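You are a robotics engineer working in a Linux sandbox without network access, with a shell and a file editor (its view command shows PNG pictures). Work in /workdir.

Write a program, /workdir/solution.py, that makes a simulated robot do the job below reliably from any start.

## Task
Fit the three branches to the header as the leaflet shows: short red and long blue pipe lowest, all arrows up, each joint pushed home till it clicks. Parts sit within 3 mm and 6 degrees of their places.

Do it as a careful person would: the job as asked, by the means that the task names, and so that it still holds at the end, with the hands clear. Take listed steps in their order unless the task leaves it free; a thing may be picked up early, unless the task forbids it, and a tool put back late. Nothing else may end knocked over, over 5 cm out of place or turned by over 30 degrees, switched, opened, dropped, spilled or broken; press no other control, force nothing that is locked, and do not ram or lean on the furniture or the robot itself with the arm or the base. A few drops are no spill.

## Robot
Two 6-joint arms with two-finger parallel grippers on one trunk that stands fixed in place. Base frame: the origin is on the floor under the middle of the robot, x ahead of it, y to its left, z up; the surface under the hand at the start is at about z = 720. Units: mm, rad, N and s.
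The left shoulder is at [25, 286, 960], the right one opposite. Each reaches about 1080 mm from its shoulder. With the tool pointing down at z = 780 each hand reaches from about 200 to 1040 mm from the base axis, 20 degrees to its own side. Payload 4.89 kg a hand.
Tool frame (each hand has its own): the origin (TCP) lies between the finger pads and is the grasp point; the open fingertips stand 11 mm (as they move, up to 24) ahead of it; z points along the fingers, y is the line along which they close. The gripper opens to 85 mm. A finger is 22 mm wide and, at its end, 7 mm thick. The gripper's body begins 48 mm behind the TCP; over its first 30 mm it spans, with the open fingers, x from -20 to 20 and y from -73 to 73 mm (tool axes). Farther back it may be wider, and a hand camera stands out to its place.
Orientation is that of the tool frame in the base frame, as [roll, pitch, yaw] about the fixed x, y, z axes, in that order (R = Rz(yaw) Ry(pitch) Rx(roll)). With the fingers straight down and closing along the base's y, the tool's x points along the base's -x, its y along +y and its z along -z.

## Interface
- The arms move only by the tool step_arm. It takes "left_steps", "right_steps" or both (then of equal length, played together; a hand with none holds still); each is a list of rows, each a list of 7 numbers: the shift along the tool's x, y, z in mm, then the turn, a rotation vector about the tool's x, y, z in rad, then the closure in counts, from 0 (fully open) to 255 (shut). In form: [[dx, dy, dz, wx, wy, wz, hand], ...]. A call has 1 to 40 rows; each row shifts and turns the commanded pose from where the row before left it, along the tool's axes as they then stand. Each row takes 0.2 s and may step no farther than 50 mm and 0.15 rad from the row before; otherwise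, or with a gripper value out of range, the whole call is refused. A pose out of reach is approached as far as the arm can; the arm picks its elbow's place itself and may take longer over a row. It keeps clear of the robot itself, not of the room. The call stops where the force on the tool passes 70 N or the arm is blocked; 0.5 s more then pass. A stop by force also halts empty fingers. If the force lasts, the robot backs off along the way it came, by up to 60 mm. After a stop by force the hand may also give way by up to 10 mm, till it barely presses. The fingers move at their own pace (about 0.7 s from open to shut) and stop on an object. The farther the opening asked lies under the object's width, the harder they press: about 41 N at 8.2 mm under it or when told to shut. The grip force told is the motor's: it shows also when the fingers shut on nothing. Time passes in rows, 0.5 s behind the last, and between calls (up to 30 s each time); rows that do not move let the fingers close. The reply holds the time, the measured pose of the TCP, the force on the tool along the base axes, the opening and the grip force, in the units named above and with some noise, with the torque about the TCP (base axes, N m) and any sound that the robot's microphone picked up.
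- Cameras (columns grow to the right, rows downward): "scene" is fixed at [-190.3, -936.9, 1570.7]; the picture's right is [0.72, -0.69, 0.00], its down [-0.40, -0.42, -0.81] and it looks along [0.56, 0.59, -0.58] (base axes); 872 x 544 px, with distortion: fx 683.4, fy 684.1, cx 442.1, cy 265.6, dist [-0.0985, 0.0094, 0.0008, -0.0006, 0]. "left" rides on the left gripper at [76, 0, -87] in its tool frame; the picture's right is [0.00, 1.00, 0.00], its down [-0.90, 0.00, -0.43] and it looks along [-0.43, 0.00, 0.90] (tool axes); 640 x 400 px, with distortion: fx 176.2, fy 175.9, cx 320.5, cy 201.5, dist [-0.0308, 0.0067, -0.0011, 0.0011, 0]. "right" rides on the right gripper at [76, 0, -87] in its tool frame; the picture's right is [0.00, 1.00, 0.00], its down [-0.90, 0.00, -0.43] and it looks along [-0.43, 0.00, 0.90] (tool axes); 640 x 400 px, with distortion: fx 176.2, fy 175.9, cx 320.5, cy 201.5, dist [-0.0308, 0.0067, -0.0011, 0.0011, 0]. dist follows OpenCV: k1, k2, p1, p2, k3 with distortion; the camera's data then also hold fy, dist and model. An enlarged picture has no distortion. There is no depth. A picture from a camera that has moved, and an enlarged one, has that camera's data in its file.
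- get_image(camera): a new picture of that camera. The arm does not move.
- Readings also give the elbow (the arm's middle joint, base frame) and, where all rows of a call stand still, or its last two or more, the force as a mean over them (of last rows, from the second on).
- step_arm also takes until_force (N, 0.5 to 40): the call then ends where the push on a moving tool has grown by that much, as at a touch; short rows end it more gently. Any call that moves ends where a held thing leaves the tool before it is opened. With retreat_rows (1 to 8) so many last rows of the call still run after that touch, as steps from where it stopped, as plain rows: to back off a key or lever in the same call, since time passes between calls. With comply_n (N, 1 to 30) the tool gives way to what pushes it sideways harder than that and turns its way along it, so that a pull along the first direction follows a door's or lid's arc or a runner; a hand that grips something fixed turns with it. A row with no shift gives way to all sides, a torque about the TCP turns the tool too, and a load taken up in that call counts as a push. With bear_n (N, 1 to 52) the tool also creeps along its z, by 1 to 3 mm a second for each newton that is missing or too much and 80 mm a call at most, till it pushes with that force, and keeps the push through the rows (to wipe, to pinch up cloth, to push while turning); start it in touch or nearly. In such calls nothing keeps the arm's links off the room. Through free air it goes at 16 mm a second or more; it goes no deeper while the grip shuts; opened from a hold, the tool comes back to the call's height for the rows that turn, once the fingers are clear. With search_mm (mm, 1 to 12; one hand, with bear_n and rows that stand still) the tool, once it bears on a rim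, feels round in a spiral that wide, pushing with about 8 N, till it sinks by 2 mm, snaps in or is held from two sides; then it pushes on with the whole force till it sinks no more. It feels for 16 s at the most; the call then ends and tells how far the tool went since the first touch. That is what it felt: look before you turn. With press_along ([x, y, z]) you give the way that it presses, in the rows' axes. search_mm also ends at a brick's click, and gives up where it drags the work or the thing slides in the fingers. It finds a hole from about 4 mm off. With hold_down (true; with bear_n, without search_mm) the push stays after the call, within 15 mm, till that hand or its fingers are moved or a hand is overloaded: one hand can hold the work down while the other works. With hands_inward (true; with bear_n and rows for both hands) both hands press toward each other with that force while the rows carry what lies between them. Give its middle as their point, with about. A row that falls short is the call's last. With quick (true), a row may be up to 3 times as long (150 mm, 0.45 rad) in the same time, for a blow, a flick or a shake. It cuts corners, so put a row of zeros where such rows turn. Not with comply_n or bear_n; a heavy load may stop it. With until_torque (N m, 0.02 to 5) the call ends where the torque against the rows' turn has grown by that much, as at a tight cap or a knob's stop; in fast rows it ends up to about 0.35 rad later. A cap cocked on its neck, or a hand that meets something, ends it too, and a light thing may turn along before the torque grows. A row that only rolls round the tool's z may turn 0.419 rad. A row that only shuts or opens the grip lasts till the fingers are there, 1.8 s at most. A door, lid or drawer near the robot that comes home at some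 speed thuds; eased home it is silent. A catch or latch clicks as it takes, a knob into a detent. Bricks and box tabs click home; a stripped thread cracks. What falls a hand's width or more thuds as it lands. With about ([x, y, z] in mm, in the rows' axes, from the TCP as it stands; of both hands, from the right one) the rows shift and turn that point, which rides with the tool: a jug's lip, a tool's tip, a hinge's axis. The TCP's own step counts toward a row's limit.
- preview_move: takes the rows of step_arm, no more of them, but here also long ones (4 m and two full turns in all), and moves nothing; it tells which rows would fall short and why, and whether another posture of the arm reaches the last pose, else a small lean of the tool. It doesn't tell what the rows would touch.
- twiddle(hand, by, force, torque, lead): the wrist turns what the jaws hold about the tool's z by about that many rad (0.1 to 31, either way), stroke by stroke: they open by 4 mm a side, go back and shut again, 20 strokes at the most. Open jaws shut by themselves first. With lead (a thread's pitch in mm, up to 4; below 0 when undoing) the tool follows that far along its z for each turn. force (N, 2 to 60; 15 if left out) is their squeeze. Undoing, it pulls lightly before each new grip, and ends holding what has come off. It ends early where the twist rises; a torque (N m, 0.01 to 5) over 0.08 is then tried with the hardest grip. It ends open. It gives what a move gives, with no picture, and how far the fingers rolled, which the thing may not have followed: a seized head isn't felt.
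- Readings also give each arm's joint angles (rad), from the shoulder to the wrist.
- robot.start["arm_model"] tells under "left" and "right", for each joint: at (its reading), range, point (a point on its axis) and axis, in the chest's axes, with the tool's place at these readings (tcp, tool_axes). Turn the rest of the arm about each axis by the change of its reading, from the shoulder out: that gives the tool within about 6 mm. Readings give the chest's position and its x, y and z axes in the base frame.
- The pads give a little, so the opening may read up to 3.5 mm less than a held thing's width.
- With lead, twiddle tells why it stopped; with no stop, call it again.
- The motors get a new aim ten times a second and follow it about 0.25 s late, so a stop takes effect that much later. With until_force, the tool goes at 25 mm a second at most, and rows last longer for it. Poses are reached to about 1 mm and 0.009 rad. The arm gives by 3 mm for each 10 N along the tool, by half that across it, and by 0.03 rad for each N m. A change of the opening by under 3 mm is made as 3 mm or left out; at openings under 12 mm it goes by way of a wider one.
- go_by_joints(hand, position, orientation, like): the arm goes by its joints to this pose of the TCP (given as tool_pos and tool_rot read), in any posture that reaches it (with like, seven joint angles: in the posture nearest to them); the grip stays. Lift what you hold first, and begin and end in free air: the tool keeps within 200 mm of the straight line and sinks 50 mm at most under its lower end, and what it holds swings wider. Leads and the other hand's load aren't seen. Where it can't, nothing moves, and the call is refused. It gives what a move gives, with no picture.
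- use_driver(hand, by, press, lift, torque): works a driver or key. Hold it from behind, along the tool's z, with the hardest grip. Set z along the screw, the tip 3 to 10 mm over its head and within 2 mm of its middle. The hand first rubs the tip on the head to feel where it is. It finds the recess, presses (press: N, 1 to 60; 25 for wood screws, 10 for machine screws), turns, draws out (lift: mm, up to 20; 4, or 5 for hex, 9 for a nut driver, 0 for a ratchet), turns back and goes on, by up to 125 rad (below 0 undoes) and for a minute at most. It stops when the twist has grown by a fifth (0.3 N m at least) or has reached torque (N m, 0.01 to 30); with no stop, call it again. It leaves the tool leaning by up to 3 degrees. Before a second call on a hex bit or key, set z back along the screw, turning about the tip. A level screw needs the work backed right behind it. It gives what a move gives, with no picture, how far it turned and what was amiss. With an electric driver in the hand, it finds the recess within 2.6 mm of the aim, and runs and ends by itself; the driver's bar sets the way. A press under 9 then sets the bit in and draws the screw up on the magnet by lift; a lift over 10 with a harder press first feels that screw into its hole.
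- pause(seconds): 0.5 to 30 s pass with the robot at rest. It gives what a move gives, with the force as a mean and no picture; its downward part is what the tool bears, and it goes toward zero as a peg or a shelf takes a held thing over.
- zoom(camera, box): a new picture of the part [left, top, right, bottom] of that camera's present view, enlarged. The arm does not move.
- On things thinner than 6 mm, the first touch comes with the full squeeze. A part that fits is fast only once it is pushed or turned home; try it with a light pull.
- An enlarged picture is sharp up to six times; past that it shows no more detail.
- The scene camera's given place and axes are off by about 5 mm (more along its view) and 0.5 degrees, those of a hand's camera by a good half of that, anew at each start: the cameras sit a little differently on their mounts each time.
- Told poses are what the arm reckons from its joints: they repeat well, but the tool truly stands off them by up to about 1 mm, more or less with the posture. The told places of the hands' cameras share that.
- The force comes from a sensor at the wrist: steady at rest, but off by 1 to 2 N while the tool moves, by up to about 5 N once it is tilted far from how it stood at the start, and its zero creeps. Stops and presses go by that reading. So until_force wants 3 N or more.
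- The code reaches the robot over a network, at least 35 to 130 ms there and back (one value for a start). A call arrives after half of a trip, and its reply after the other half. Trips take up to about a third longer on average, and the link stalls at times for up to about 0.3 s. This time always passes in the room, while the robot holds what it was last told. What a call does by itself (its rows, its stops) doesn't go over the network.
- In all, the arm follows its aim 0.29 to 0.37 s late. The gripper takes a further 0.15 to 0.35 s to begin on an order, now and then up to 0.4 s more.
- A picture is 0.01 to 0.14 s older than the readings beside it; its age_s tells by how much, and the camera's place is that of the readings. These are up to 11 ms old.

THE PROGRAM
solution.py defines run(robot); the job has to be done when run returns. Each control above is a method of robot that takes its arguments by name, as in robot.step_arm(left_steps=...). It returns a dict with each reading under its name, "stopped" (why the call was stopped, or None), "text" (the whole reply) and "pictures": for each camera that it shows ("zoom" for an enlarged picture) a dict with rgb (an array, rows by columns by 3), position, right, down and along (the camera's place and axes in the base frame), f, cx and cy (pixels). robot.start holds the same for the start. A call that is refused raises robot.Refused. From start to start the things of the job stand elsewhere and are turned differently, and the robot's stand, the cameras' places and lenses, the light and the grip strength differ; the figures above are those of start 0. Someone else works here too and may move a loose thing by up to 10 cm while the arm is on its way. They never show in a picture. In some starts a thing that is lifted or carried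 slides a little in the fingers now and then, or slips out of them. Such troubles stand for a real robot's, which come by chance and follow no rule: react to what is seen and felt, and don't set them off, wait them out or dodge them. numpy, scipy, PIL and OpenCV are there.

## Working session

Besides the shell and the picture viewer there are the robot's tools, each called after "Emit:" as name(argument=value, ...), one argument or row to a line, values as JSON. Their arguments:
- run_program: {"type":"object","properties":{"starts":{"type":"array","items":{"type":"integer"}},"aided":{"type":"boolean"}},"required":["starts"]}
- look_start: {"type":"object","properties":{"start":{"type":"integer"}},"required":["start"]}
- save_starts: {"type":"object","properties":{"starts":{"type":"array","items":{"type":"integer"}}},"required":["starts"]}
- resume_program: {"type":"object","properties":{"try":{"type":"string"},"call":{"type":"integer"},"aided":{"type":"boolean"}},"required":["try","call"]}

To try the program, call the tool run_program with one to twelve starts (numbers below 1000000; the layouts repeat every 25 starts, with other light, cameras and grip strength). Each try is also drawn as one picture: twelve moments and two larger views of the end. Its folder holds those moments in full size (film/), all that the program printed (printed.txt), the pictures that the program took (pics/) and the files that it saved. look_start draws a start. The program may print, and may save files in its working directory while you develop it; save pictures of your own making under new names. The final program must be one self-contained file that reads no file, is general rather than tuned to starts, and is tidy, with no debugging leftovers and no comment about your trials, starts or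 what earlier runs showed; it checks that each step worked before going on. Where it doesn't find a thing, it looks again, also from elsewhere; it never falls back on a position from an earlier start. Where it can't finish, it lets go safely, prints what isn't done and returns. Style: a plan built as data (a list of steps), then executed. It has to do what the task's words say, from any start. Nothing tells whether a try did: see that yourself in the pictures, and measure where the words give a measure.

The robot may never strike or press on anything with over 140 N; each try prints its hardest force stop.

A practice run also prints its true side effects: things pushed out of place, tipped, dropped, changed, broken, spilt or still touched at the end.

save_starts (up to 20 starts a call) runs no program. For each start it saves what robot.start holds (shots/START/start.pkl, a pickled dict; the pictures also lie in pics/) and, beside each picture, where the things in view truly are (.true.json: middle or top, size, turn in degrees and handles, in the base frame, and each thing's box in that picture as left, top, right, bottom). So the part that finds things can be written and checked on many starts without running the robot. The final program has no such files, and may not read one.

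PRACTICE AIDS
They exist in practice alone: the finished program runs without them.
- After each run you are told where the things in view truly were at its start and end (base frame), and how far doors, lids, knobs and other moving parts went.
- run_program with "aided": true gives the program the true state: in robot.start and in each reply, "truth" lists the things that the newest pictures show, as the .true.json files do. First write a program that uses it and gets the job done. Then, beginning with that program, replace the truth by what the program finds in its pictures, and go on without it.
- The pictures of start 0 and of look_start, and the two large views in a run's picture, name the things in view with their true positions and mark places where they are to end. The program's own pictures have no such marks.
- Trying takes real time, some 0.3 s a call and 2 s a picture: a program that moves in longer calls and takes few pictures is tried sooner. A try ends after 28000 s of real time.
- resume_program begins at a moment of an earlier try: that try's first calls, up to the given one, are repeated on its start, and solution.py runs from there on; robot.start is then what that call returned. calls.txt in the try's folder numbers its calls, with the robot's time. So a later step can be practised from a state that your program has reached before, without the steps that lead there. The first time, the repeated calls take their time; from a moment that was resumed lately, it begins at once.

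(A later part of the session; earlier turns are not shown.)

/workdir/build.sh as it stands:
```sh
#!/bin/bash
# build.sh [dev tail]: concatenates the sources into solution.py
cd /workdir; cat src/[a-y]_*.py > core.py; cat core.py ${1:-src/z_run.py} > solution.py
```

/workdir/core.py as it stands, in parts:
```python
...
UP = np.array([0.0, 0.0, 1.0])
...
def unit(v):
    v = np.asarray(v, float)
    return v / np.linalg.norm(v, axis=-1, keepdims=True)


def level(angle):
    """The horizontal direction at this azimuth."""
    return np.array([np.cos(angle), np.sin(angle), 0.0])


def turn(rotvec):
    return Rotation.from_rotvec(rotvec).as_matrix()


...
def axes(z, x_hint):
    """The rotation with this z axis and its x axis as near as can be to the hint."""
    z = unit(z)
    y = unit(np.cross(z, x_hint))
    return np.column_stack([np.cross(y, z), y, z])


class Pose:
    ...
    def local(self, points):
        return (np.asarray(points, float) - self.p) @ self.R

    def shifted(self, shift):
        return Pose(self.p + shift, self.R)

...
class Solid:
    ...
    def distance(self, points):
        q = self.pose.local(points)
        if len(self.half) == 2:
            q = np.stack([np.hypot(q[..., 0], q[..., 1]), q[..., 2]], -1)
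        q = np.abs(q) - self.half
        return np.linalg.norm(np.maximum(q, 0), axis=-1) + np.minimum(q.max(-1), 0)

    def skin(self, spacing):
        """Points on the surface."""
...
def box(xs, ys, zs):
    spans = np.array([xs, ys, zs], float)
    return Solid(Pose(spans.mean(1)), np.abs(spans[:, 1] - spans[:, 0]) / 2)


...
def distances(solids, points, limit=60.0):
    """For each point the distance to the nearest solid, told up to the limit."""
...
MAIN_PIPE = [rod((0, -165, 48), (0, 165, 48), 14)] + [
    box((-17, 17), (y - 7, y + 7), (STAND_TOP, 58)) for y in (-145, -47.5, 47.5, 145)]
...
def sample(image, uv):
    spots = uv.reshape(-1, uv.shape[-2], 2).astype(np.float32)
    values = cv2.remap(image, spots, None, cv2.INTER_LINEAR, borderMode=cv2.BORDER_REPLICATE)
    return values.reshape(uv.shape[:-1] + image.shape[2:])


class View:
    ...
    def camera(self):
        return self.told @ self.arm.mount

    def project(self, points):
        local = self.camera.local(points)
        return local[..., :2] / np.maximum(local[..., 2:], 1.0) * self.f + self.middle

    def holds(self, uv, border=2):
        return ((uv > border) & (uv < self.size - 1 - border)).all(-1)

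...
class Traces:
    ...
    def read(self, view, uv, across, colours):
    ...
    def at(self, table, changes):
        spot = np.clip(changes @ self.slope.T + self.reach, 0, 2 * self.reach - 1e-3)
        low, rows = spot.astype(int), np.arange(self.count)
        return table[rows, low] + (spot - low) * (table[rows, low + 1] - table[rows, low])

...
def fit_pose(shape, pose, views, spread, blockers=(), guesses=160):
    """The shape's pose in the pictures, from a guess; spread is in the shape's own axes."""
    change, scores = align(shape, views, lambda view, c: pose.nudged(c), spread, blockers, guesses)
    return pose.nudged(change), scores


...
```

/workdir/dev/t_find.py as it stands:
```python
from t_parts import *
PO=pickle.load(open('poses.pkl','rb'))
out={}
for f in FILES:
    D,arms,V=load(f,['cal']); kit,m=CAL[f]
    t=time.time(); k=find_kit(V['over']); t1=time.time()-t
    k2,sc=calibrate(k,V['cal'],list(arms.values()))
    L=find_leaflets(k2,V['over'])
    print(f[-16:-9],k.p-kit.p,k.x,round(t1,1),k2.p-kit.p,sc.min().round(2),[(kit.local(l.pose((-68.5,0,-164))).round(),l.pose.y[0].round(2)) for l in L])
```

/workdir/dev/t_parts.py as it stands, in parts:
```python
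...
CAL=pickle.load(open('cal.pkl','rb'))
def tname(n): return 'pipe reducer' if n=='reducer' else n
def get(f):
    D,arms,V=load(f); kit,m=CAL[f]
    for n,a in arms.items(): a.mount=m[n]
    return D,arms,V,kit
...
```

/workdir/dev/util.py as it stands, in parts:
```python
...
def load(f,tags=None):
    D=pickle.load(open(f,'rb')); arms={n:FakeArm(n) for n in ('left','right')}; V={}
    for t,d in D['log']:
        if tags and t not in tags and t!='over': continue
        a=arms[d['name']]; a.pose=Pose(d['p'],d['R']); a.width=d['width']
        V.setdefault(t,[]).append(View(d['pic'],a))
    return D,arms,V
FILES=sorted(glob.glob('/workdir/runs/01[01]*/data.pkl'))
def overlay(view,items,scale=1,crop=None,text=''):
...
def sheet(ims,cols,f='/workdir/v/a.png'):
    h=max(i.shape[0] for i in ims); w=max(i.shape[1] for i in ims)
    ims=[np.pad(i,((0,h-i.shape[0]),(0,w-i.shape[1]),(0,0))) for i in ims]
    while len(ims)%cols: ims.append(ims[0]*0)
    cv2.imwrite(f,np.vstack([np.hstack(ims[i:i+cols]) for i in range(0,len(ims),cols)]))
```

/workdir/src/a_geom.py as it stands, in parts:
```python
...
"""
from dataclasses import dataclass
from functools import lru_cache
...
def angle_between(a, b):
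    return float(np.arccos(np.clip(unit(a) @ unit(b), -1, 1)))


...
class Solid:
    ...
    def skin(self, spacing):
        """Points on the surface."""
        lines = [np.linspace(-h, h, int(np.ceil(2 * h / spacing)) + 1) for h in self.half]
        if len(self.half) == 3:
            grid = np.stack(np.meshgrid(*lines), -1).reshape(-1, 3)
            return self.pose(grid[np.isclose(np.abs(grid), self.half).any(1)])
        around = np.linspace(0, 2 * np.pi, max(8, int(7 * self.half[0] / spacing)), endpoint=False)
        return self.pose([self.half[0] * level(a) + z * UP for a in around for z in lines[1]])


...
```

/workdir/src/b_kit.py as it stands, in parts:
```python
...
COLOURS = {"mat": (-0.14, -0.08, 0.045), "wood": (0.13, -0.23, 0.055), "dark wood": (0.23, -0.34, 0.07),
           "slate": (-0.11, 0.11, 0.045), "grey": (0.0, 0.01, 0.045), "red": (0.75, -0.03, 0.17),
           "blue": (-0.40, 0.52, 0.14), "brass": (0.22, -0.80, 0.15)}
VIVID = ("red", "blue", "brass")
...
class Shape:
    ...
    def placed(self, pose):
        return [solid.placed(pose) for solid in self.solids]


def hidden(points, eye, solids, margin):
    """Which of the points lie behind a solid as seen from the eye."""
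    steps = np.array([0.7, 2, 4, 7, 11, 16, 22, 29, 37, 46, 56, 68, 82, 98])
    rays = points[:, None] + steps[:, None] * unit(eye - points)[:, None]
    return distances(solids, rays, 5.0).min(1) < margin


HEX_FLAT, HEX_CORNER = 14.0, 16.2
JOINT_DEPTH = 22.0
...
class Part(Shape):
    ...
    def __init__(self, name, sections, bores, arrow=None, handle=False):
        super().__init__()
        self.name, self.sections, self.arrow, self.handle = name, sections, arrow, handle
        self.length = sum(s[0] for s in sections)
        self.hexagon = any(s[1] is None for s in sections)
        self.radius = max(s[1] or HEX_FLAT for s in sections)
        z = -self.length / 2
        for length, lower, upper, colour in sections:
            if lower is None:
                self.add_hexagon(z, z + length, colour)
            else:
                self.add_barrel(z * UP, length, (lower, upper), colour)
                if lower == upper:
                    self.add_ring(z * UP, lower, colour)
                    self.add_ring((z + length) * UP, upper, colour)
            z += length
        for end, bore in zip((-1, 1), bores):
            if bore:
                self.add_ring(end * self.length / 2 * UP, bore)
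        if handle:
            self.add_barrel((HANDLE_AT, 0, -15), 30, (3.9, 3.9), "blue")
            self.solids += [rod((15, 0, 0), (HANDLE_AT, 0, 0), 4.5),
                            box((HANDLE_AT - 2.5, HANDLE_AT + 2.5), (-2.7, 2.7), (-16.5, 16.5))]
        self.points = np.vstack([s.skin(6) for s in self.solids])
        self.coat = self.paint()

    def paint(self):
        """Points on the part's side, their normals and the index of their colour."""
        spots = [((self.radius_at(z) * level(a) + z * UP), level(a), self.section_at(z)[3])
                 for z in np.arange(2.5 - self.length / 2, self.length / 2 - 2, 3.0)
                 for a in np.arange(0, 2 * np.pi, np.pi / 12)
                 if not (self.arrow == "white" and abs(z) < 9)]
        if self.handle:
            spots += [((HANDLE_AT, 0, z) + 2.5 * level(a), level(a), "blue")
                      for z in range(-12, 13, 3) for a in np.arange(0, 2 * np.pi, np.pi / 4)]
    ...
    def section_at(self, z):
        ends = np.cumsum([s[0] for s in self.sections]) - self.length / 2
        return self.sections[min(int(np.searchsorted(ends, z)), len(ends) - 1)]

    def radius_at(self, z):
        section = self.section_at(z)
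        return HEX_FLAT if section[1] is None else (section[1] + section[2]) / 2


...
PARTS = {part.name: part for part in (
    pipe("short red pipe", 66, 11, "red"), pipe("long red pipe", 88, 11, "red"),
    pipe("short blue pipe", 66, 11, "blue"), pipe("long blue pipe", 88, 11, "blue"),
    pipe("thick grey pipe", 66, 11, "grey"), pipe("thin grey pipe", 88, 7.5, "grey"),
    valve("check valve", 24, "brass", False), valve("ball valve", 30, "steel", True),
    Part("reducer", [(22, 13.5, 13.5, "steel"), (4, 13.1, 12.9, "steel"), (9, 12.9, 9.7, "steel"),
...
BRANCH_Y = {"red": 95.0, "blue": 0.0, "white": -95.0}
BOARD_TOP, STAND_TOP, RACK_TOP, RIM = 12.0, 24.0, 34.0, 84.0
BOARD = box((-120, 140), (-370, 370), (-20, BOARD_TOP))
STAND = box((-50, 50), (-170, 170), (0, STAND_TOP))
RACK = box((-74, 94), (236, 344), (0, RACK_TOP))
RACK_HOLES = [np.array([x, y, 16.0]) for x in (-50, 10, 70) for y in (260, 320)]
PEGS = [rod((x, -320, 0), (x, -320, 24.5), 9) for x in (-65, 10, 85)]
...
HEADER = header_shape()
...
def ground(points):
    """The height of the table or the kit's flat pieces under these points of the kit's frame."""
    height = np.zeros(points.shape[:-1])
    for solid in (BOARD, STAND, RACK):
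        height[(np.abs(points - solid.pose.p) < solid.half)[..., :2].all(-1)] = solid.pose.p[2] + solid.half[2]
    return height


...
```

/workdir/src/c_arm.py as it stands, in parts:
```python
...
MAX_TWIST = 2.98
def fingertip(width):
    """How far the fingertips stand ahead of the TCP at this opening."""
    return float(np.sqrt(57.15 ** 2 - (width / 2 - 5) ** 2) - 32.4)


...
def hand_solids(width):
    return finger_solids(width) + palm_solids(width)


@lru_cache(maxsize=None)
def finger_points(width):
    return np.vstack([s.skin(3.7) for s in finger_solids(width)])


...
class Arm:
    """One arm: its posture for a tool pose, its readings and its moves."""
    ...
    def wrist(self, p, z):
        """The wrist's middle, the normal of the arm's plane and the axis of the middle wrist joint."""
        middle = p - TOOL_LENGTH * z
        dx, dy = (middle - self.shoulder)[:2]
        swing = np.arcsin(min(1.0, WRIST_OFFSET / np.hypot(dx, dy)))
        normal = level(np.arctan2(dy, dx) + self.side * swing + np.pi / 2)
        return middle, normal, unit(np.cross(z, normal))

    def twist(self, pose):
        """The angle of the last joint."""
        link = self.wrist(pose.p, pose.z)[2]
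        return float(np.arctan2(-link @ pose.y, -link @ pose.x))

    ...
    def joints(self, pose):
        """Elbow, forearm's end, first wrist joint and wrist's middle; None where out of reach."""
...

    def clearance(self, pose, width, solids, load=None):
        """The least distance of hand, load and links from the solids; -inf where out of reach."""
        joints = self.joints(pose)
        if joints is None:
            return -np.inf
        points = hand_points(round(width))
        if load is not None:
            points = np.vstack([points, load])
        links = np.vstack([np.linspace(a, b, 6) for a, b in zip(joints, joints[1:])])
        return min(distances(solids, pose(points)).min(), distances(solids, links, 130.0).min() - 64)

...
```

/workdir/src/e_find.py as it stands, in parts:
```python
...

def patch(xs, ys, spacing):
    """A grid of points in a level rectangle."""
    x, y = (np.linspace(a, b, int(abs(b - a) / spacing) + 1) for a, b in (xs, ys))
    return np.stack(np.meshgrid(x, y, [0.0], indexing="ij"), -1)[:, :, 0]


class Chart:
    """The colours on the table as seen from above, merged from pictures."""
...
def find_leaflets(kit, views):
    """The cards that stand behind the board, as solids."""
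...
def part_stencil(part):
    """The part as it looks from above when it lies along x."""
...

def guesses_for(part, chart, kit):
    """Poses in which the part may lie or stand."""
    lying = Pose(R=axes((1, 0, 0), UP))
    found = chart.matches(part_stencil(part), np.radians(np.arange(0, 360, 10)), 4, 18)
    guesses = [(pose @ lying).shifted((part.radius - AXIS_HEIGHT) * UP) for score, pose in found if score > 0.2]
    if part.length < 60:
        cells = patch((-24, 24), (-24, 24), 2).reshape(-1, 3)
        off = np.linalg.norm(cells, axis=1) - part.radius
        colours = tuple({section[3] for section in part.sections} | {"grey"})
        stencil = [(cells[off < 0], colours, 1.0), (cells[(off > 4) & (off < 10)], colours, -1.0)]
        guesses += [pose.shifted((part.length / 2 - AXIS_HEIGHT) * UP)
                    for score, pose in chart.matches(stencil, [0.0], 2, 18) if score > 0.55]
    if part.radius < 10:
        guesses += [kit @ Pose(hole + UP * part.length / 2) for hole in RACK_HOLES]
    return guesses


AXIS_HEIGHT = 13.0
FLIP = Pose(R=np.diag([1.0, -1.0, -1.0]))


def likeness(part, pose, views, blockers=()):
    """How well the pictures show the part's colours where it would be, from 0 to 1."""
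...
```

```bash
cd /workdir && python3 - <<'E'
s=open('src/e_find.py').read()
a=s.index("def guesses_for(")
s=s[:a]+'''def resting(part, pose, kit):
    """The pose of the part lying at this place, as it would rest on the table and the kit."""
    along = np.linspace(-0.5, 0.5, 15) * part.length
    way = unit(pose.x * (1, 1, 0))
    heights = ground(kit.local(pose.p + along[:, None] * way)) + [part.radius_at(z) for z in along]
    slopes = np.linspace(-0.45, 0.45, 37)
    middles = (heights - slopes[:, None] * along).max(1) + 0.5 * np.abs(slopes)
    middle = np.r_[pose.p[:2], kit.p[2] + middles.min()]
    return Pose(middle, axes(way + slopes[middles.argmin()] * UP, UP))


def guesses_for(part, chart, kit):
    """Poses in which the part may lie or stand."""
    found = chart.matches(part_stencil(part), np.radians(np.arange(0, 360, 10)), 5, 18)
    guesses = [resting(part, pose, kit) for score, pose in found if score > max(0.2, found[0][0] - 0.4)]
    cells = patch((-24, 24), (-24, 24), 2).reshape(-1, 3)
    off = np.linalg.norm(cells, axis=1) - part.radius
    colours = tuple(sorted({colour for *_, colour in part.sections if colour in VIVID})) + ("grey",)
    stencil = [(cells[off < 0], colours, 1.0), (cells[(off > 4) & (off < 10)], colours, -1.0)]
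    guesses += [pose.shifted((part.length / 2 - AXIS_HEIGHT) * UP)
                for score, pose in chart.matches(stencil, [0.0], 2, 18) if score > 0.55]
    if part.radius < 10:
        guesses += [kit @ Pose(hole + UP * part.length / 2) for hole in RACK_HOLES]
    return guesses


def likeness(coat, pose, views, blockers):
    """How well the pictures show the colours of the coat's points, from 0 to 1."""
    points, normals, colours = coat
    sums, counts = np.zeros((2, len(COLOURS)))
    for view in views:
        uv = view.project(pose(points))
        keep = ((unit(pose.local(view.camera.p) - points) * normals).sum(1) > 0.45) & view.holds(uv)
        keep[keep] = ~hidden(pose(points[keep]), view.camera.p, blockers + view.hand, 0.0)
        if keep.any():
            np.add.at(sums, colours[keep], sample(view.shares, uv[keep])[np.arange(keep.sum()), colours[keep]])
            np.add.at(counts, colours[keep], 1)
    return float(np.mean(sums[counts > 3] / counts[counts > 3])) if (counts > 3).any() else 0.4


def arrow_match(part, pose, views):
    """How well the printed arrows match pointing up the part's z, and down it, from 0 to 1."""
    z, arc = np.meshgrid(np.arange(-10, 10.1, 0.5), np.arange(-6, 6.1, 0.5), indexing="ij")
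    head, shaft, tip = (4.7, 1.7, 8.7) if part.hexagon else (min(5.5, 0.6 * part.radius), 2.0, 8.0)
    arrow = (np.abs(arc) < np.where(z > 0, head * (1 - z / tip), shaft * (z > -tip))).astype(np.float32)
    arrow = cv2.GaussianBlur(arrow, (0, 0), 1) * (1 if part.arrow == "white" else -1)
    arrow -= arrow.mean(0)
    best = np.zeros(2)
    for view, angle in product(views, part.arrow_angles):
        normal = level(angle)
        if normal @ unit(pose.local(view.camera.p)) < 0.3:
            continue
        if part.hexagon:
            points = HEX_FLAT * normal + arc[..., None] * np.cross(UP, normal)
        else:
            around = angle + arc / part.radius
            points = part.radius * np.stack([np.cos(around), np.sin(around), 0 * z], -1)
        uv = view.project(pose(points + z[..., None] * UP))
        if view.holds(uv).all():
            shade = np.log(sample(view.rgb, uv)[..., 1] + 20)
            shade -= shade.mean(0)
            scale = np.linalg.norm(arrow) * np.sqrt((shade ** 2).sum() + shade.size * 0.02 ** 2)
            best = np.maximum(best, [(shade * arrow).sum() / scale, (shade * arrow[::-1]).sum() / scale])
    return best


@dataclass
class Sighting:
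    """A part's pose, how well the pictures bear it out, and how clearly they tell its top from its foot."""
    part: Part
    pose: Pose
    score: float
    sureness: float

    def solids(self):
        return self.part.placed(self.pose)

    def clashes(self, other):
        return self.part is other.part or distances(self.solids(), other.pose(other.part.points), 1.0).min() < -6


def examine(part, guess, views, blockers, slack=1.0):
    """Fits the part to the pictures near the guess, whichever way round it lies."""
    def spun(pose, count):
        return [pose @ Pose(R=turn(2 * np.pi * k / count * UP)) for k in range(count)]

    def looks(pose):
        return likeness(part.coat, pose, views, blockers)

    starts = spun(guess, 12)[:12 if part.handle else 2 if part.hexagon else 1]
    if not part.arrow:
        starts.append(guess @ FLIP)
    spread = np.array([2.5, 2.5, 2.5, 0.07, 0.07, 0.15 if part.hexagon else 1e-4]) * slack
    found = []
    for start in sorted(starts, key=looks)[-3:]:
        pose, edges = fit_pose(part, start, views, spread, blockers, 80)
        pose = max(spun(pose, 6), key=looks) if part.handle else pose
        score = (edges.max() + edges.mean()) / 2 * min(1.0, 0.2 + looks(pose))
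        score *= 1 - 0.4 * likeness(part.beyond, pose, views, blockers) if abs(pose.z[2]) < 0.7 else 1
        found.append(Sighting(part, pose, score, 0.0))
    best, *others = sorted(found, key=lambda sighting: -sighting.score)
    if part.arrow:
        poses = spun(best.pose, 6)[:3] if part.hexagon and not part.handle else [best.pose]
        matches = np.array([arrow_match(part, pose, views) for pose in poses])
        best.pose, (up, down) = poses[matches.max(1).argmax()], matches[matches.max(1).argmax()]
        best.pose = best.pose if up > down else best.pose @ FLIP
        best.score *= min(1.0, 0.7 + 0.4 * max(up, down))
        best.sureness = abs(up - down)
    else:
        best.sureness = best.score - max([0.0] + [o.score for o in others if o.pose.z @ best.pose.z < 0])
    return best


def best_set(options, chosen=(), record=(0.0, ())):
    """From lists of sightings, at most one of each list so that none clash and the scores sum highest."""
    total = sum(sighting.score for sighting in chosen)
    if total + sum(max((s.score for s in row), default=0) for row in options) <= record[0]:
        return record
    if not options:
        return total, chosen
    for sighting in options[0]:
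        rest = [[s for s in row if not sighting.clashes(s)] for row in options[1:]]
        record = best_set(rest, chosen + (sighting,), record)
    return best_set(options[1:], chosen, record)


def find_parts(parts, chart, views, kit, blockers):
    """The sightings of those of the parts that show in the pictures."""
    options = []
    for part in parts:
        row = []
        for guess in guesses_for(part, chart, kit):
            near = [view for view in views if view.holds(view.project(guess.p), 20)]
            if near:
                near = sorted(near, key=lambda view: np.linalg.norm(view.camera.p - guess.p) / view.f)[:2]
                sighting = examine(part, guess, near, blockers)
                sunk = -BOARD.distance(kit.local(sighting.pose.p)) + part.radius if False else 0
                if sighting.score > 0.27 and not any(s.score > sighting.score and np.linalg.norm(
                        s.pose.p - sighting.pose.p) < 8 for s in row):
                    row.append(sighting)
        options.append(sorted(row, key=lambda sighting: -sighting.score)[:4])
    return best_set(options)[1]
'''
s=s.replace("                sunk = -BOARD.distance(kit.local(sighting.pose.p)) + part.radius if False else 0\n","")
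s=s.replace('''def patch(xs''','''AXIS_HEIGHT = 13.0
FLIP = Pose(R=np.diag([1.0, -1.0, -1.0]))


def patch(xs''')
open('src/e_find.py','w').write(s)
s=open('src/b_kit.py').read()
s=s.replace("""        self.coat = self.paint()

    def paint(self):
        \"\"\"Points on the part's side, their normals and the index of their colour.\"\"\"
        spots = [((self.radius_at(z) * level(a) + z * UP), level(a), self.section_at(z)[3])
                 for z in np.arange(2.5 - self.length / 2, self.length / 2 - 2, 3.0)
                 for a in np.arange(0, 2 * np.pi, np.pi / 12)
                 if not (self.arrow == "white" and abs(z) < 9)]
        if self.handle:
""","""        half = self.length / 2
        self.coat = self.paint([z for z in np.arange(2.5 - half, half - 2, 3) if arrow != "white" or abs(z) > 9], handle)
        self.beyond = self.paint([end * (half + z) for end in (1, -1) for z in (7, 10)], False)
        self.arrow_angles = np.radians((90, 270) if handle else (30, 150, 210, 330) if self.hexagon else range(0, 360, 5))

    def paint(self, heights, handle):
        \"\"\"Points on the part's side at these heights, their normals and the index of their colour.\"\"\"
        spots = [(self.radius_at(z) * level(a) + z * UP, level(a), self.section_at(z)[3])
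                 for z in heights for a in np.arange(0, 2 * np.pi, np.pi / 12)]
        if handle:
""")
s=s.replace('''RACK_HOLES =''','''LABEL = box((-47, -33), (-56, 56), (STAND_TOP, STAND_TOP + 0.6))
RACK_HOLES =''')
open('src/b_kit.py','w').write(s)
E
./build.sh; cd dev; cat > t_det.py <<'E'
from t_parts import *
out={}
for f in FILES[int(sys.argv[1]):int(sys.argv[2])]:
    D,arms,V,kit=get(f); t0=time.time()
    L=find_leaflets(kit,V['over']); fixed=L+HEADER.placed(kit)+[LABEL.placed(kit)]
    chart=Chart(kit,(-300,300),(-580,580),2,V['survey'],lambda c:ground(c)+AXIS_HEIGHT,fixed)
    S=find_parts(list(PARTS.values()),chart,V['survey'],kit,fixed+[RACK.placed(kit)])
    row=[];row2=[]; out[f]={}
    for n,part in PARTS.items():
        t=D['truth'][tname(n)]; s=[s for s in S if s.part is part]
        if not s: row.append('   MISSING   '); row2.append(' '*13); continue
        s=s[0]; e=lambda p:np.linalg.norm(p.p+(6.3*p.x if part.handle else 0)-t['centre'])
        row.append('%.2f %.2f %3.0f'%(s.score,s.sureness,e(s.pose)))
        c=examine(part,s.pose,V[tname(n)],fixed+[RACK.placed(kit)]); out[f][n]=c.pose
        row2.append('%.2f %.2f %3.0f'%(c.score,c.sureness,e(c.pose))+('' if c.pose.z@s.pose.z>0.9 else '!'))
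    print(f[-11:-9],*row,round(time.time()-t0),sep='|'); print('  ',*row2,sep='|',flush=True)
pickle.dump(out,open('poses%s.pkl'%sys.argv[1],'wb'))
E
python3 t_det.py 0 6 > o1.txt & python3 t_det.py 6 12 > o2.txt; wait; cat o1.txt o2.txt
```

```text
25|0.94 0.34   2|0.87 0.26   3|0.90 0.40   3|0.89 0.34   2|0.77 0.35   2|0.39 0.00   1|0.58 0.52   3|0.79 0.61   1|0.68 0.24   1|0.76 0.64   3|0.84 0.75   2|0.73 0.27   3|14
  |0.87 0.43   1|0.74 0.44   1|0.79 0.43   1|1.00 0.45   1|0.81 0.34   1|0.32 0.05   1!|0.81 0.65   0|0.78 0.58   1|0.63 0.33   1|0.71 0.57   2|0.68 0.55   1|0.68 0.20   2
26|0.90 0.27   2|0.84 0.33   0|0.90 0.40   1|1.01 0.33   3|0.78 0.44   1|0.65 0.02   3|0.63 0.53   1|0.59 0.57   1|0.54 0.09   2|0.33 0.12 585|0.89 0.70   1|0.74 0.18   1|16
  |0.85 0.37   1|0.92 0.46   0|0.88 0.48   1|1.01 0.48   0|0.79 0.43   0|0.31 0.05   2|0.65 0.63   1|0.75 0.63   0|0.57 0.26   0|0.00 0.00 585|0.83 0.69   1|0.80 0.19   1
27|0.91 0.31   0|0.83 0.34   2|0.96 0.35   3|0.95 0.37   0|0.68 0.28   1|0.74 0.14   0|0.79 0.52   1|0.65 0.49   1|0.75 0.26   1|0.89 0.79   2|0.84 0.70   1|0.71 0.13   2|14
  |0.93 0.42   0|0.90 0.44   0|0.90 0.50   1|0.98 0.45   1|0.74 0.38   0|0.47 0.24   1|0.78 0.54   1|0.66 0.63   1|0.72 0.33   1|0.78 0.63   2|0.76 0.57   1|0.72 0.24   1
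28|0.87 0.23   1|0.80 0.30   1|0.99 0.32   2|0.94 0.35   1|0.69 0.24   2|0.72 0.12   1|0.55 0.62   1|0.63 0.50   1|0.59 0.11   0|0.78 0.69   1|0.83 0.65   2|0.73 0.17   1|18
  |0.81 0.34   0|0.85 0.43   0|0.89 0.44   1|0.91 0.41   0|0.74 0.40   1|0.47 0.30   0|0.61 0.66   0|0.69 0.54   1|0.62 0.27   0|0.74 0.59   1|0.78 0.61   1|0.73 0.23   1
29|1.04 0.26   3|0.98 0.31   1|0.86 0.34   2|0.92 0.33   1|0.77 0.35   1|0.72 0.13   1|0.64 0.57   1|0.77 0.62   0|0.71 0.13   0|0.76 0.60   2|0.83 0.73   0|0.82 0.18   2|15
  |0.90 0.42   1|0.96 0.40   1|0.88 0.42   1|0.96 0.47   1|0.77 0.43   1|0.46 0.10   1|0.80 0.55   2|0.77 0.60   1|0.66 0.23   1|0.74 0.61   1|0.77 0.61   0|0.78 0.23   1
30|0.93 0.29   2|0.87 0.30   2|0.85 0.37   1|0.99 0.42   2|0.68 0.39   1|0.74 0.14   1|0.62 0.66   1|0.72 0.57   1|0.59 0.14   1|0.73 0.57   1|0.80 0.64   0|0.72 0.21   2|17
  |0.96 0.44   0|0.94 0.44   1|0.93 0.46   1|1.03 0.47   1|0.76 0.46   1|0.49 0.15   1|0.62 0.65   1|0.73 0.62   0|0.61 0.25   1|0.75 0.61   0|0.76 0.63   1|0.75 0.20   1
31|1.09 0.40   1|0.93 0.31   1|0.93 0.39   1|0.85 0.33   1|0.81 0.35   1|0.70 0.14   1|0.79 0.55   2|0.83 0.58   1|0.55 0.06   3|0.85 0.72   4|0.83 0.67   1|0.75 0.16   2|15
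  |0.95 0.48   1|1.00 0.42   1|0.92 0.40   1|0.99 0.37   1|0.82 0.45   1|0.42 0.05   1|0.72 0.63   1|0.81 0.58   0|0.64 0.26   2|0.79 0.66   1|0.77 0.62   1|0.85 0.26   1
32|0.89 0.36   2|0.90 0.29   2|0.98 0.31   5|0.80 0.36   1|0.66 0.27   1|0.41 0.15 603|0.76 0.61   1|0.74 0.56   1|0.41 0.05   6|0.81 0.63   2|0.85 0.75   1|0.79 0.17   1|15
  |0.86 0.43   1|0.93 0.40   1|0.86 0.48   1|0.94 0.47   1|0.71 0.37   1|0.00 0.00 603!|0.73 0.58   1|0.70 0.60   1|0.67 0.32   1|0.77 0.63   1|0.78 0.61   1|0.71 0.24   2
33|0.89 0.35   1|0.84 0.33   3|0.77 0.33   3|0.92 0.35   1|0.50 0.42   2|0.40 0.05   1|0.84 0.62   3|0.76 0.65   3|0.62 0.17   2|0.74 0.58   2|0.79 0.63   2|0.76 0.26   3|16
  |0.91 0.40   1|0.99 0.46   1|0.89 0.47   2|0.94 0.47   1|0.71 0.50   2|0.45 0.33   1|0.83 0.61   2|0.68 0.56   2|0.64 0.23   2|0.72 0.58   2|0.79 0.64   1|0.86 0.27   2
34|0.95 0.32   2|0.93 0.34   1|1.00 0.31   2|0.81 0.36   2|0.60 0.33   3|0.67 0.10   1|0.80 0.54   3|0.75 0.59   3|0.71 0.32   3|0.87 0.68   2|0.84 0.75   2|0.77 0.29   2|15
  |0.87 0.40   2|0.84 0.42   1|0.84 0.44   2|0.88 0.47   2|0.65 0.44   1|0.36 0.08   2!|0.76 0.58   2|0.69 0.62   2|0.68 0.33   2|0.77 0.62   2|0.73 0.56   2|0.74 0.20   1
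35|0.97 0.28   2|0.84 0.35   2|0.93 0.37   2|1.02 0.37   4|0.60 0.34   1|0.67 0.08   1|0.68 0.54   1|0.71 0.58   1|0.66 0.20   1|0.50 0.06   2|0.81 0.65   1|0.78 0.15   2|16
  |0.97 0.44   0|0.85 0.49   1|0.87 0.44   1|0.79 0.45   1|0.68 0.43   1|0.41 0.07   1|0.74 0.58   1|0.66 0.58   1|0.77 0.38   1|0.36 0.24   1|0.74 0.59   1|0.70 0.20   1
36|0.75 0.29   1|0.92 0.26   2|0.91 0.36   1|0.75 0.29   2|0.79 0.36   4|0.68 0.06   1|0.69 0.61   0|0.49 0.00  11|0.63 0.17   1|0.91 0.81   1|0.84 0.73   1|0.74 0.17   0|16
  |0.87 0.40   0|0.88 0.39   1|0.81 0.46   1|0.89 0.40   1|0.65 0.37   0|0.39 0.01   1!|0.73 0.61   0|0.60 0.63   1|0.69 0.32   1|0.74 0.56   1|0.73 0.56   1|0.76 0.26   0
```

```bash
cd /workdir
cd dev; cat > t_hdr.py <<'E'
from t_parts import *
D,arms,V,kit=get(FILES[0])
ims=[]
for k in (0,3,4,9):
    v=V['cal'][k]; im=overlay(v,[(HEADER,kit)],1.3)
    for s in MAIN_PIPE:
        P=s.skin(3)
        if len(s.half)==3:
            q=np.abs(s.pose.local(P)); P=P[np.isclose(q,s.half).sum(1)>=2]
        else: P=P[::7]
        for u,w in (v.project(kit(P))+.5)*1.3-.5: cv2.circle(im,(int(u),int(w)),1,(0,0,255) if len(s.half)==3 else (255,0,255),-1)
    ims.append(im)
sheet(ims,2)
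E
python3 t_hdr.py
```

```text
(no output)
```

View /workdir/v/a.png

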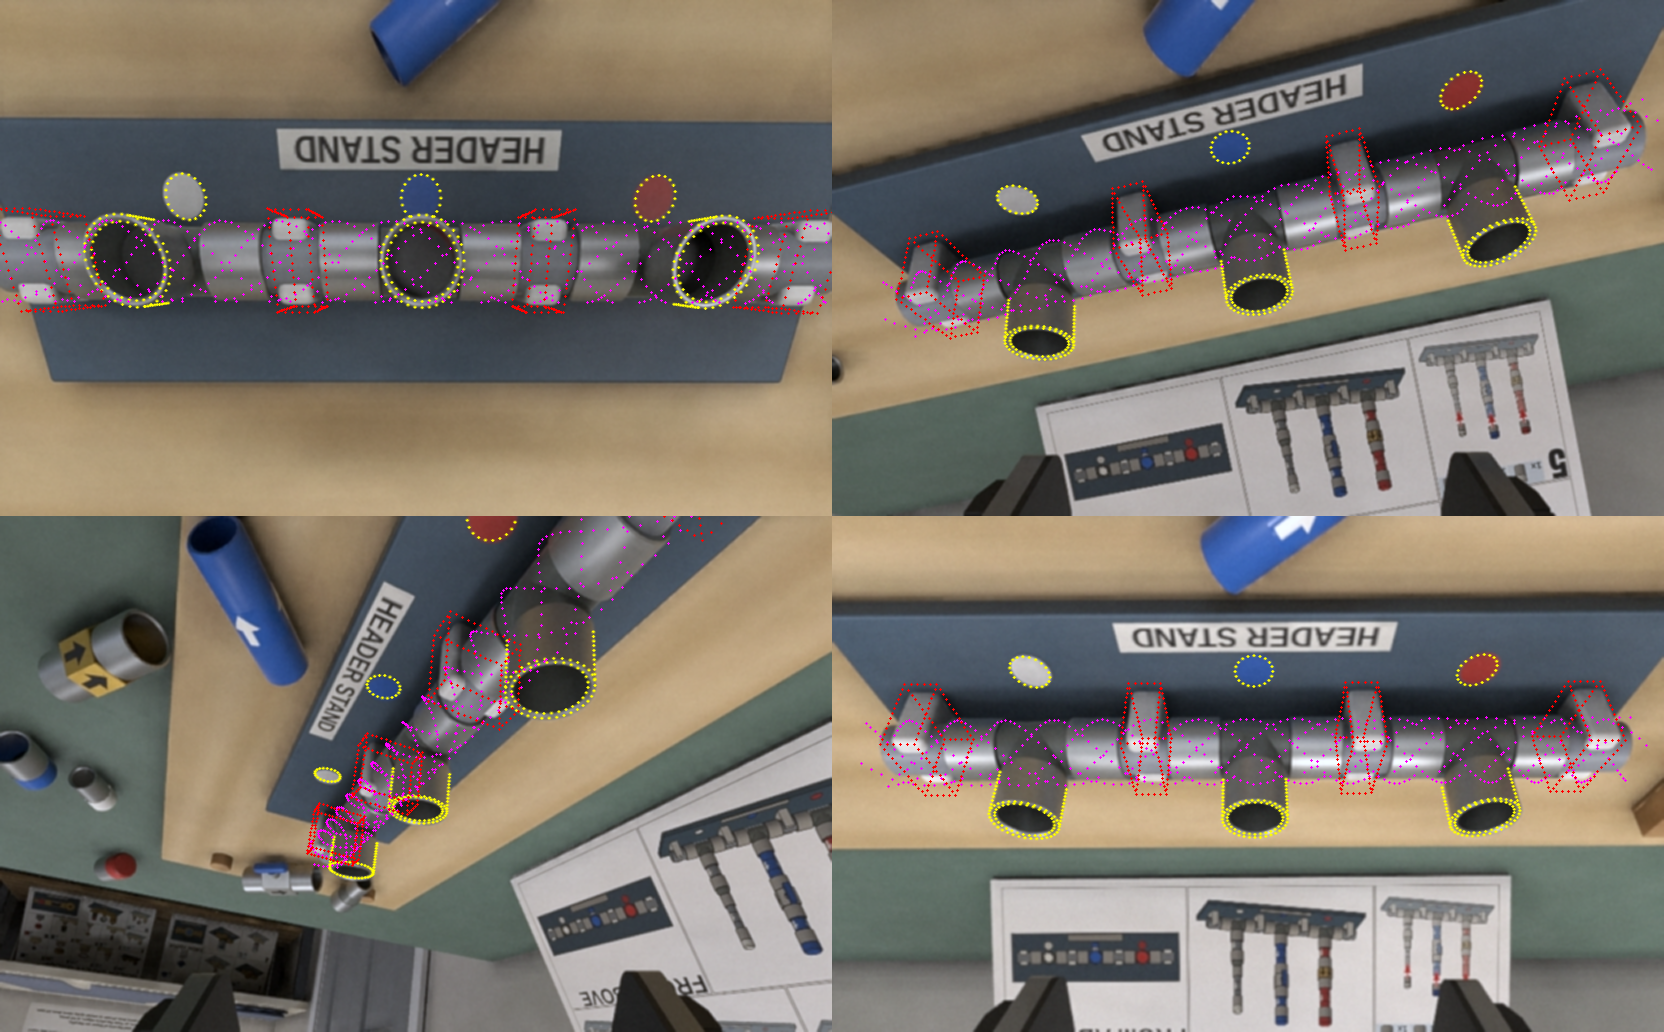

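```bash
cd /workdir; cat > src/f_grip.py <<'E'

# ---------------------------------------------------------------- choosing a grip

STAND_OFF = 60.0


@dataclass
class Room:
    """What a hand has to keep clear of. It may come close to the floors' tops."""
    floors: list
    things: list

    @property
    def solids(self):
        return self.floors + self.things

    def near(self, point, radius):
        return Room(*([s for s in solids if s.distance(point) < radius] for solids in (self.floors, self.things)))

    def margin(self, points):
        """How far the points could be off before they touch something, up to 4.5 mm."""
        if distances(self.floors, points, 5.0).min() < 0.6:
            return 0.0
        return min(distances(self.things, points, 4.5).min(), distances(self.floors, points + 4 * UP, 4.5).min())


@dataclass(frozen=True)
class Grip:
    """A way to hold a part across its axis.

    along: where on the axis. around: the side that the hand comes from. slant: the angle between the
    hand and the part's top end. reach: how far the fingertips pass the axis. mirrored: camera toward the top.
    """
    part: Part
    along: float
    around: float
    slant: float
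    reach: float
    mirrored: bool

    @property
    def tool(self):
        """The tool's pose in the part's frame."""
        z = -(np.cos(self.slant) * UP + np.sin(self.slant) * level(self.around))
        return Pose(self.along * UP - (fingertip(22) - self.reach) * z, axes(z, UP if self.mirrored else -UP))

    @property
    def width(self):
        return 2 * self.part.radius_at(self.along)


@lru_cache(maxsize=None)
def pad_contact(grip):
    """The length along which both pads bear on the part; 0 where something else meets them first."""
    points = grip.tool.local(grip.part.fine_points)
    gap = np.abs(points[:, 1]) - grip.width / 2
    outside = np.maximum(np.abs(points[:, 0]) - 11, points[:, 2] - fingertip(grip.width))
    if (gap[outside < 1.0] > 0.45).any():
        return 0.0
    heights = grip.part.fine_points[(outside < 0) & (gap > -0.45), 2]
    return float(np.ptp(heights)) if len(heights) else 0.0


def grips_for(part, pose, slants):
    """(cost, grip) for the grips from above on a part in this pose, the handiest first."""
    found = []
    for around, slant in product(np.radians(np.arange(0, 360, 7.5)), np.radians(slants)):
        tool = pose @ Grip(part, 0, around, slant, 0, False).tool
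        roll, steepness = abs(np.arcsin(tool.y[2])), np.arccos(-tool.z[2])
        if roll > 0.75 or steepness > 1.15:
            continue
        cost = 2.5 * roll + 2 * abs(min(slant, np.pi - slant) - np.radians(62))
        half = part.length / 2 - 3
        for along, reach, mirrored in product(np.arange(-half, half + 1, 3.4), (6, 4, 2), (False, True)):
            grip = Grip(part, along, around, slant, reach, mirrored)
            found.append((cost + 0.008 * abs(along) + 0.12 * (6 - reach) + 0.8 * mirrored, grip))
    return sorted(found, key=lambda pair: pair[0])


@dataclass
class Pick:
    """Which arm takes a part how, with what opening, and the pose in which it leaves it."""
    cost: float
    arm: Arm
    grip: Grip
    opening: float
    goal: Pose


def finger_room(grip, tool, room):
    """(cost, opening) of the best opening for reaching round the part; None where the fingers don't fit."""
    options = []
    for play, cost in ((16, 0.0), (10, 0.15), (6, 0.5), (4, 1.2)):
        points = finger_points(round(grip.width + play))
        if distances(grip.part.solids, grip.tool(points), 3.0).min() > 1.2:
            margin = room.margin(tool(points))
            if margin > 0.9:
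                options.append((cost + 4 / margin - 4 / 4.5, grip.width + play))
            if margin > 4:
                break
    return min(options, default=None)


def arm_cost(arm, tool, opening, room):
    """How awkward it is for the arm to come to this pose from its stand-off; None where it can't."""
    poses = tool, tool.shifted(-STAND_OFF * tool.z), tool.shifted(STAND_OFF * UP)
    if any(arm.joints(pose) is None or abs(arm.twist(pose)) > MAX_TWIST - 0.06 for pose in poses):
        return None
    gaps = [arm.clearance(pose, opening, room.solids, fingers=k > 0) for k, pose in enumerate(poses)]
    if gaps[0] < 4 or gaps[1] < 6:
        return None
    span = np.linalg.norm(arm.joints(tool)[1] - arm.shoulder)
    strain = max(0, span - 700) / 120 + max(0, 330 - span) / 80 + max(0, -arm.side * tool.p[1] - 50) / 400
    return 5 / min(gaps[:2]) + strain + 3 * max(0, abs(tool.z @ arm.wrist(tool.p, tool.z)[1]) - 0.7)


def best_pick(sighting, slants, arms, room, destination, shunned=()):
    """The best way to take the part such that destination(arm, grip) gives a (cost, pose); or None."""
    best, close = None, room.near(sighting.pose.p, 110)
    for cost, grip in grips_for(sighting.part, sighting.pose, slants):
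        if best and cost > best.cost - 0.25:
            break
        contact = pad_contact(replace(grip, mirrored=False, around=grip.around * sighting.part.hexagon))
        tool = sighting.pose @ grip.tool
        fingers = contact > 11 and finger_room(grip, tool, close)
        if not fingers:
            continue
        cost += fingers[0] + 0.07 * max(0, 22 - contact)
        for arm in arms:
            if best and cost > best.cost - 0.25:
                break
            leaving = destination(arm, grip)
            coming = leaving and arm_cost(arm, tool, fingers[1], room)
            if coming:
                total = cost + coming + leaving[0] + sum(
                    1.5 for other in shunned if other.arm is arm and other.grip.mirrored == grip.mirrored)
                if not best or total < best.cost:
                    best = Pick(total, arm, grip, fingers[1], leaving[1])
    return best


def seating(part, seat, room):
    """The destination of a part that is to be fitted: its seat, turned as the hand needs or the leaflet shows."""
    @lru_cache(maxsize=None)
    def at(arm, grip):
        tool = seat @ grip.tool
        if room.near(tool.p, 70).margin(tool(finger_points(round(grip.width + 8)))) < 2.5:
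            return None
        cost = arm_cost(arm, tool, grip.width + 8, room)
        return cost and cost + 0.25 * angle_between(level(grip.around), level(np.pi - 0.6 * arm.side))

    def destination(arm, grip):
        if part.hexagon:
            spins = [np.pi] if part.handle else [0, np.pi]
        else:
            spins = np.pi - arm.side * np.radians([35, 0, 65, -30, 90]) - grip.around
        for spin in sorted(spins, key=lambda s: np.cos(s + grip.around)) if part.hexagon else spins:
            cost = at(arm, replace(grip, around=round(float(spin + grip.around), 3), reach=4))
            if cost:
                return cost, seat @ Pose(R=turn(spin * UP))
        return None

    return destination
E
python3 - <<'E'
s=open('src/a_geom.py').read()
s=s.replace("from dataclasses import dataclass","from dataclasses import dataclass, replace")
s=s.replace("""        around = np.linspace(0, 2 * np.pi, max(8, int(7 * self.half[0] / spacing)), endpoint=False)""","""        around = np.linspace(0, 2 * np.pi, 4 * max(2, int(1.8 * self.half[0] / spacing)), endpoint=False)""")
open('src/a_geom.py','w').write(s)
s=open('src/b_kit.py').read()
s=s.replace("""        self.points = np.vstack([s.skin(6) for s in self.solids])
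""","""        self.points, self.fine_points = (np.vstack([s.skin(spacing) for s in self.solids]) for spacing in (6, 1.5))
""")
s=s.replace("""BOARD_TOP, STAND_TOP""","""BRANCHES = {"red": ("short red pipe", "check valve", "long red pipe", "red stop end"),
            "blue": ("long blue pipe", "ball valve", "short blue pipe", "blue stop end"),
            "white": ("thick grey pipe", "reducer", "thin grey pipe", "white stop end")}
BOARD_TOP, STAND_TOP""",1)
s=s.replace("""BOARD = box(""","""TABLE = box((-2000, 2000), (-2000, 2000), (-80, 0))
BOARD = box(""",1)
s+='''

def seat_of(branch, layer):
    """The place of a branch's part in the kit's frame."""
    lengths = [PARTS[name].length for name in BRANCHES[branch][:layer + 1]]
    return Pose((0, BRANCH_Y[branch], RIM + sum(lengths) - JOINT_DEPTH * len(lengths) - lengths[-1] / 2))
'''
open('src/b_kit.py','w').write(s)
s=open('src/c_arm.py').read()
s=s.replace("""@lru_cache(maxsize=None)
def hand_points(width):
    return np.vstack([s.skin(12) for s in hand_solids(width)])""","""@lru_cache(maxsize=None)
def hand_points(width, fingers):
    return np.vstack([s.skin(12) for s in (hand_solids if fingers else palm_solids)(width)])""")
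s=s.replace("def clearance(self, pose, width, solids, load=None):","def clearance(self, pose, width, solids, load=None, fingers=True):")
s=s.replace("points = hand_points(round(width))","points = hand_points(round(width), fingers)")
open('src/c_arm.py','w').write(s)
E
./build.sh; cd dev; cat > t_plan.py <<'E'
from t_parts import *
PO={**pickle.load(open('poses0.pkl','rb')),**pickle.load(open('poses6.pkl','rb'))}
class Rb: start=pickle.load(open('/workdir/shots/0/start.pkl','rb'))
ARMS=[Arm(Rb,'left'),Arm(Rb,'right')]
def setup(f):
    D,arms,V=load(f,['over']); kit,m=CAL[f]
    for n,a in arms.items(): a.mount=m[n]
    L=find_leaflets(kit,V['over'])
    floors=[s.placed(kit) for s in (TABLE,BOARD,STAND,RACK)]
    fixed=L+HEADER.placed(kit)+[p.placed(kit) for p in PEGS]+[box((-110,40),(480,900),(0,72)).placed(kit)]
    loose={n:Sighting(PARTS[n],p,1,1) for n,p in PO[f].items()}
    loose['thin grey pipe'].pose=kit@Pose((10,320,60))
    return kit,floors,fixed,loose
if __name__=='__main__':
  for f in FILES[int(sys.argv[1]):int(sys.argv[2])]:
    kit,floors,fixed,loose=setup(f); row=[]; t0=time.time()
    for layer in range(4):
        for br in ('blue','red','white'):
            n=BRANCHES[br][layer]; s=loose.pop(n); seat=kit@seat_of(br,layer)
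            room=Room(floors,fixed+[x for o in loose.values() for x in o.solids()])
            p=best_pick(s,(48,55,62,69,75),ARMS,room,seating(s.part,seat,room))
            if p is None: row.append('\n     NONE %s %s %s\n'%(n,kit.local(s.pose.p).round(),s.pose.z.round(2)))
            else:
                g=p.grip; t=s.pose@g.tool; u=(p.goal.R@level(g.around))
                row.append('%.1f%s%s'%(p.cost,p.arm.name[0],'m'*g.mirrored))
                if p.cost>2.2: row.append('\n     [%s at %s s%.0f th%.0f roll%.0f reach%d play%.0f psi%.0f]\n'%(n,kit.local(s.pose.p).round(),g.along,np.degrees(g.slant),np.degrees(np.arcsin(t.y[2])),g.reach,p.opening-g.width,np.degrees(np.arctan2(u[1],u[0]))))
            fixed=fixed+s.part.placed(seat@Pose(R=turn(np.pi*UP)))
    print(f[-11:-9],*row,'t%.0f'%(time.time()-t0),flush=True)
E
python3 t_plan.py 0 6 > o1.txt & python3 t_plan.py 6 12 > o2.txt; wait; cat o1.txt o2.txt
```

```text
25 1.0l 0.6l 
     NONE thick grey pipe [-107.  197.   24.] [ 0.98 -0.18  0.01]
 2.0r 2.4l 
     [check valve at [-151.  -67.   14.] s-31 th55 roll0 reach6 play16 psi90]
 0.7r 0.4r 1.7l 0.8l 1.0r 0.5r 0.5r t52
26 0.3l 2.0l 
     NONE thick grey pipe [ -7. 360.  23.] [ 0.99 -0.16  0.01]
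 3.4r 
     [ball valve at [ -17. -384.   15.] s-31 th69 roll-4 reach2 play16 psi-82]
 3.7l 
     [check valve at [  47. -344.   25.] s-28 th69 roll0 reach6 play16 psi90]
 0.9r 0.5l 1.5r 0.5l 1.5r 2.3l 
     [red stop end at [168. 317.   8.] s-12 th69 roll8 reach2 play10 psi-180]
 2.8r 
     [white stop end at [ -76. -301.   23.] s12 th62 roll-8 reach2 play16 psi-145]
 t66
27 0.4l 3.6l 
     [short red pipe at [109. 349.  23.] s24 th75 roll37 reach2 play16 psi145]
 
     NONE thick grey pipe [-87. 330.  23.] [-0.01 -1.    0.  ]
 2.6r 
     [ball valve at [-147. -355.   14.] s31 th62 roll-8 reach6 play16 psi-157]
 2.2l 1.3r 0.6l 0.8r 0.7l 0.5r 1.4r 1.9r t64
28 0.8l 3.6l 
     [short red pipe at [125. 292.  23.] s4 th69 roll-8 reach4 play4 psi145]
 4.6r 
     [thick grey pipe at [-47. 205.  23.] s4 th75 roll-15 reach2 play6 psi180]
 
     NONE ball valve [ 159. -275.   20.] [ 0.87  0.45 -0.22]
 2.6l 
     [check valve at [  25. -298.   26.] s27 th62 roll8 reach6 play16 psi157]
 0.6r 0.3l 0.4l 0.7l 1.3r 0.6r 0.4r t53
29 0.8l 0.9r 0.8r 2.6rm 
     [ball valve at [ 135. -337.   27.] s31 th62 roll7 reach6 play16 psi-98]
 1.4l 0.5r 2.8l 
     [short blue pipe at [127. 244.  22.] s4 th75 roll-7 reach4 play6 psi145]
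 1.9l 0.5l 0.4r 0.7r 0.4r t42
30 0.8l 1.2r 2.4l 
     [thick grey pipe at [-103.  281.   23.] s24 th62 roll-0 reach6 play16 psi180]
 1.8r 1.8r 1.3l 
     NONE short blue pipe [124. 268.  23.] [0.6  0.8  0.01]
 1.5l 0.5l 0.9r 1.6rm 0.6r t51
31 1.8l 0.6r 3.2l 
     [thick grey pipe at [ 62. 368.  23.] s4 th69 roll-37 reach2 play16 psi-180]
 2.6r 
     [ball valve at [  37. -344.   26.] s24 th48 roll3 reach2 play16 psi-90]
 2.9r 
     [check valve at [ -50. -367.   26.] s-31 th55 roll15 reach6 play16 psi105]
 0.8r 0.9l 0.3l 0.7l 1.1r 1.5r 0.8r t60
32 1.5l 3.8l 
     [short red pipe at [ 66. 383.  11.] s4 th75 roll15 reach2 play16 psi-150]
 1.5l 1.6r 1.5l 0.5r 0.5r 1.2l 0.5l 1.2r 0.7r 0.3r t39
33 0.7l 1.7l 2.9l 
     [thick grey pipe at [-24. 205.  23.] s24 th62 roll-7 reach2 play10 psi-180]
 1.9r 5.5r 
     [check valve at [ 133. -299.   26.] s3 th69 roll30 reach2 play6 psi120]
 1.0r 0.5l 1.7l 0.7l 0.8r 0.5r 1.9r t61
34 0.7l 0.9l 3.8l 
     [thick grey pipe at [-100.  223.   23.] s21 th62 roll-8 reach2 play6 psi-180]
 1.8r 2.2r 
     [check valve at [  35. -419.   14.] s27 th48 roll0 reach6 play16 psi-90]
 1.4l 0.4l 1.8r 0.5l 1.0r 1.4r 0.5r t52
35 0.3l 0.5l 1.1l 3.6rm 
     [ball valve at [-111. -362.   26.] s-34 th55 roll-0 reach6 play16 psi-90]
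 1.9r 0.5r 2.2l 
     [short blue pipe at [ 60. 419.  11.] s4 th75 roll-8 reach4 play16 psi145]
 0.6l 0.7l 0.5r 
     NONE red stop end [  51. -412.   18.] [ 0. -0. -1.]
 0.3r t33
36 1.5l 3.4l 
     [short red pipe at [-105.  253.   23.] s21 th62 roll23 reach2 play10 psi145]
 1.1l 1.1r 1.6l 0.6r 0.6l 0.7l 0.5l 0.9r 3.4l 
     [red stop end at [-104.  -14.   27.] s-15 th75 roll15 reach4 play16 psi145]
 1.0l t65
```

```bash
cd /workdir/dev; cat > t_hard.py <<'E'
from t_parts import *
ims=[]
for i,n in [(0,'thick grey pipe'),(1,'thick grey pipe'),(2,'thick grey pipe'),(2,'short red pipe'),(3,'ball valve'),(3,'thick grey pipe'),(5,'short blue pipe'),(6,'thick grey pipe'),(7,'short red pipe'),(8,'check valve'),(9,'thick grey pipe'),(11,'short red pipe')]:
    D,arms,V,kit=get(FILES[i]); c=kit.local(D['truth'][n]['centre'])
    cells=patch((c[0]+110,c[0]-110),(c[1]+110,c[1]-110),0.6); cells[...,2]=22
    vs=[v for v in V['survey'] if v.holds(v.project(kit(c)),40)] or V['survey']
    v=max(vs,key=lambda v:unit(v.camera.p-kit(c))[2])
    im=np.clip(sample(v.rgb,v.project(kit(cells))),0,255).astype(np.uint8)[...,::-1].copy()
    cv2.putText(im,FILES[i][-11:-9]+' '+n,(2,12),0,.45,(0,255,255),1); ims.append(im)
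sheet(ims,4)
E
python3 t_hard.py
```

```text
(no output)
```

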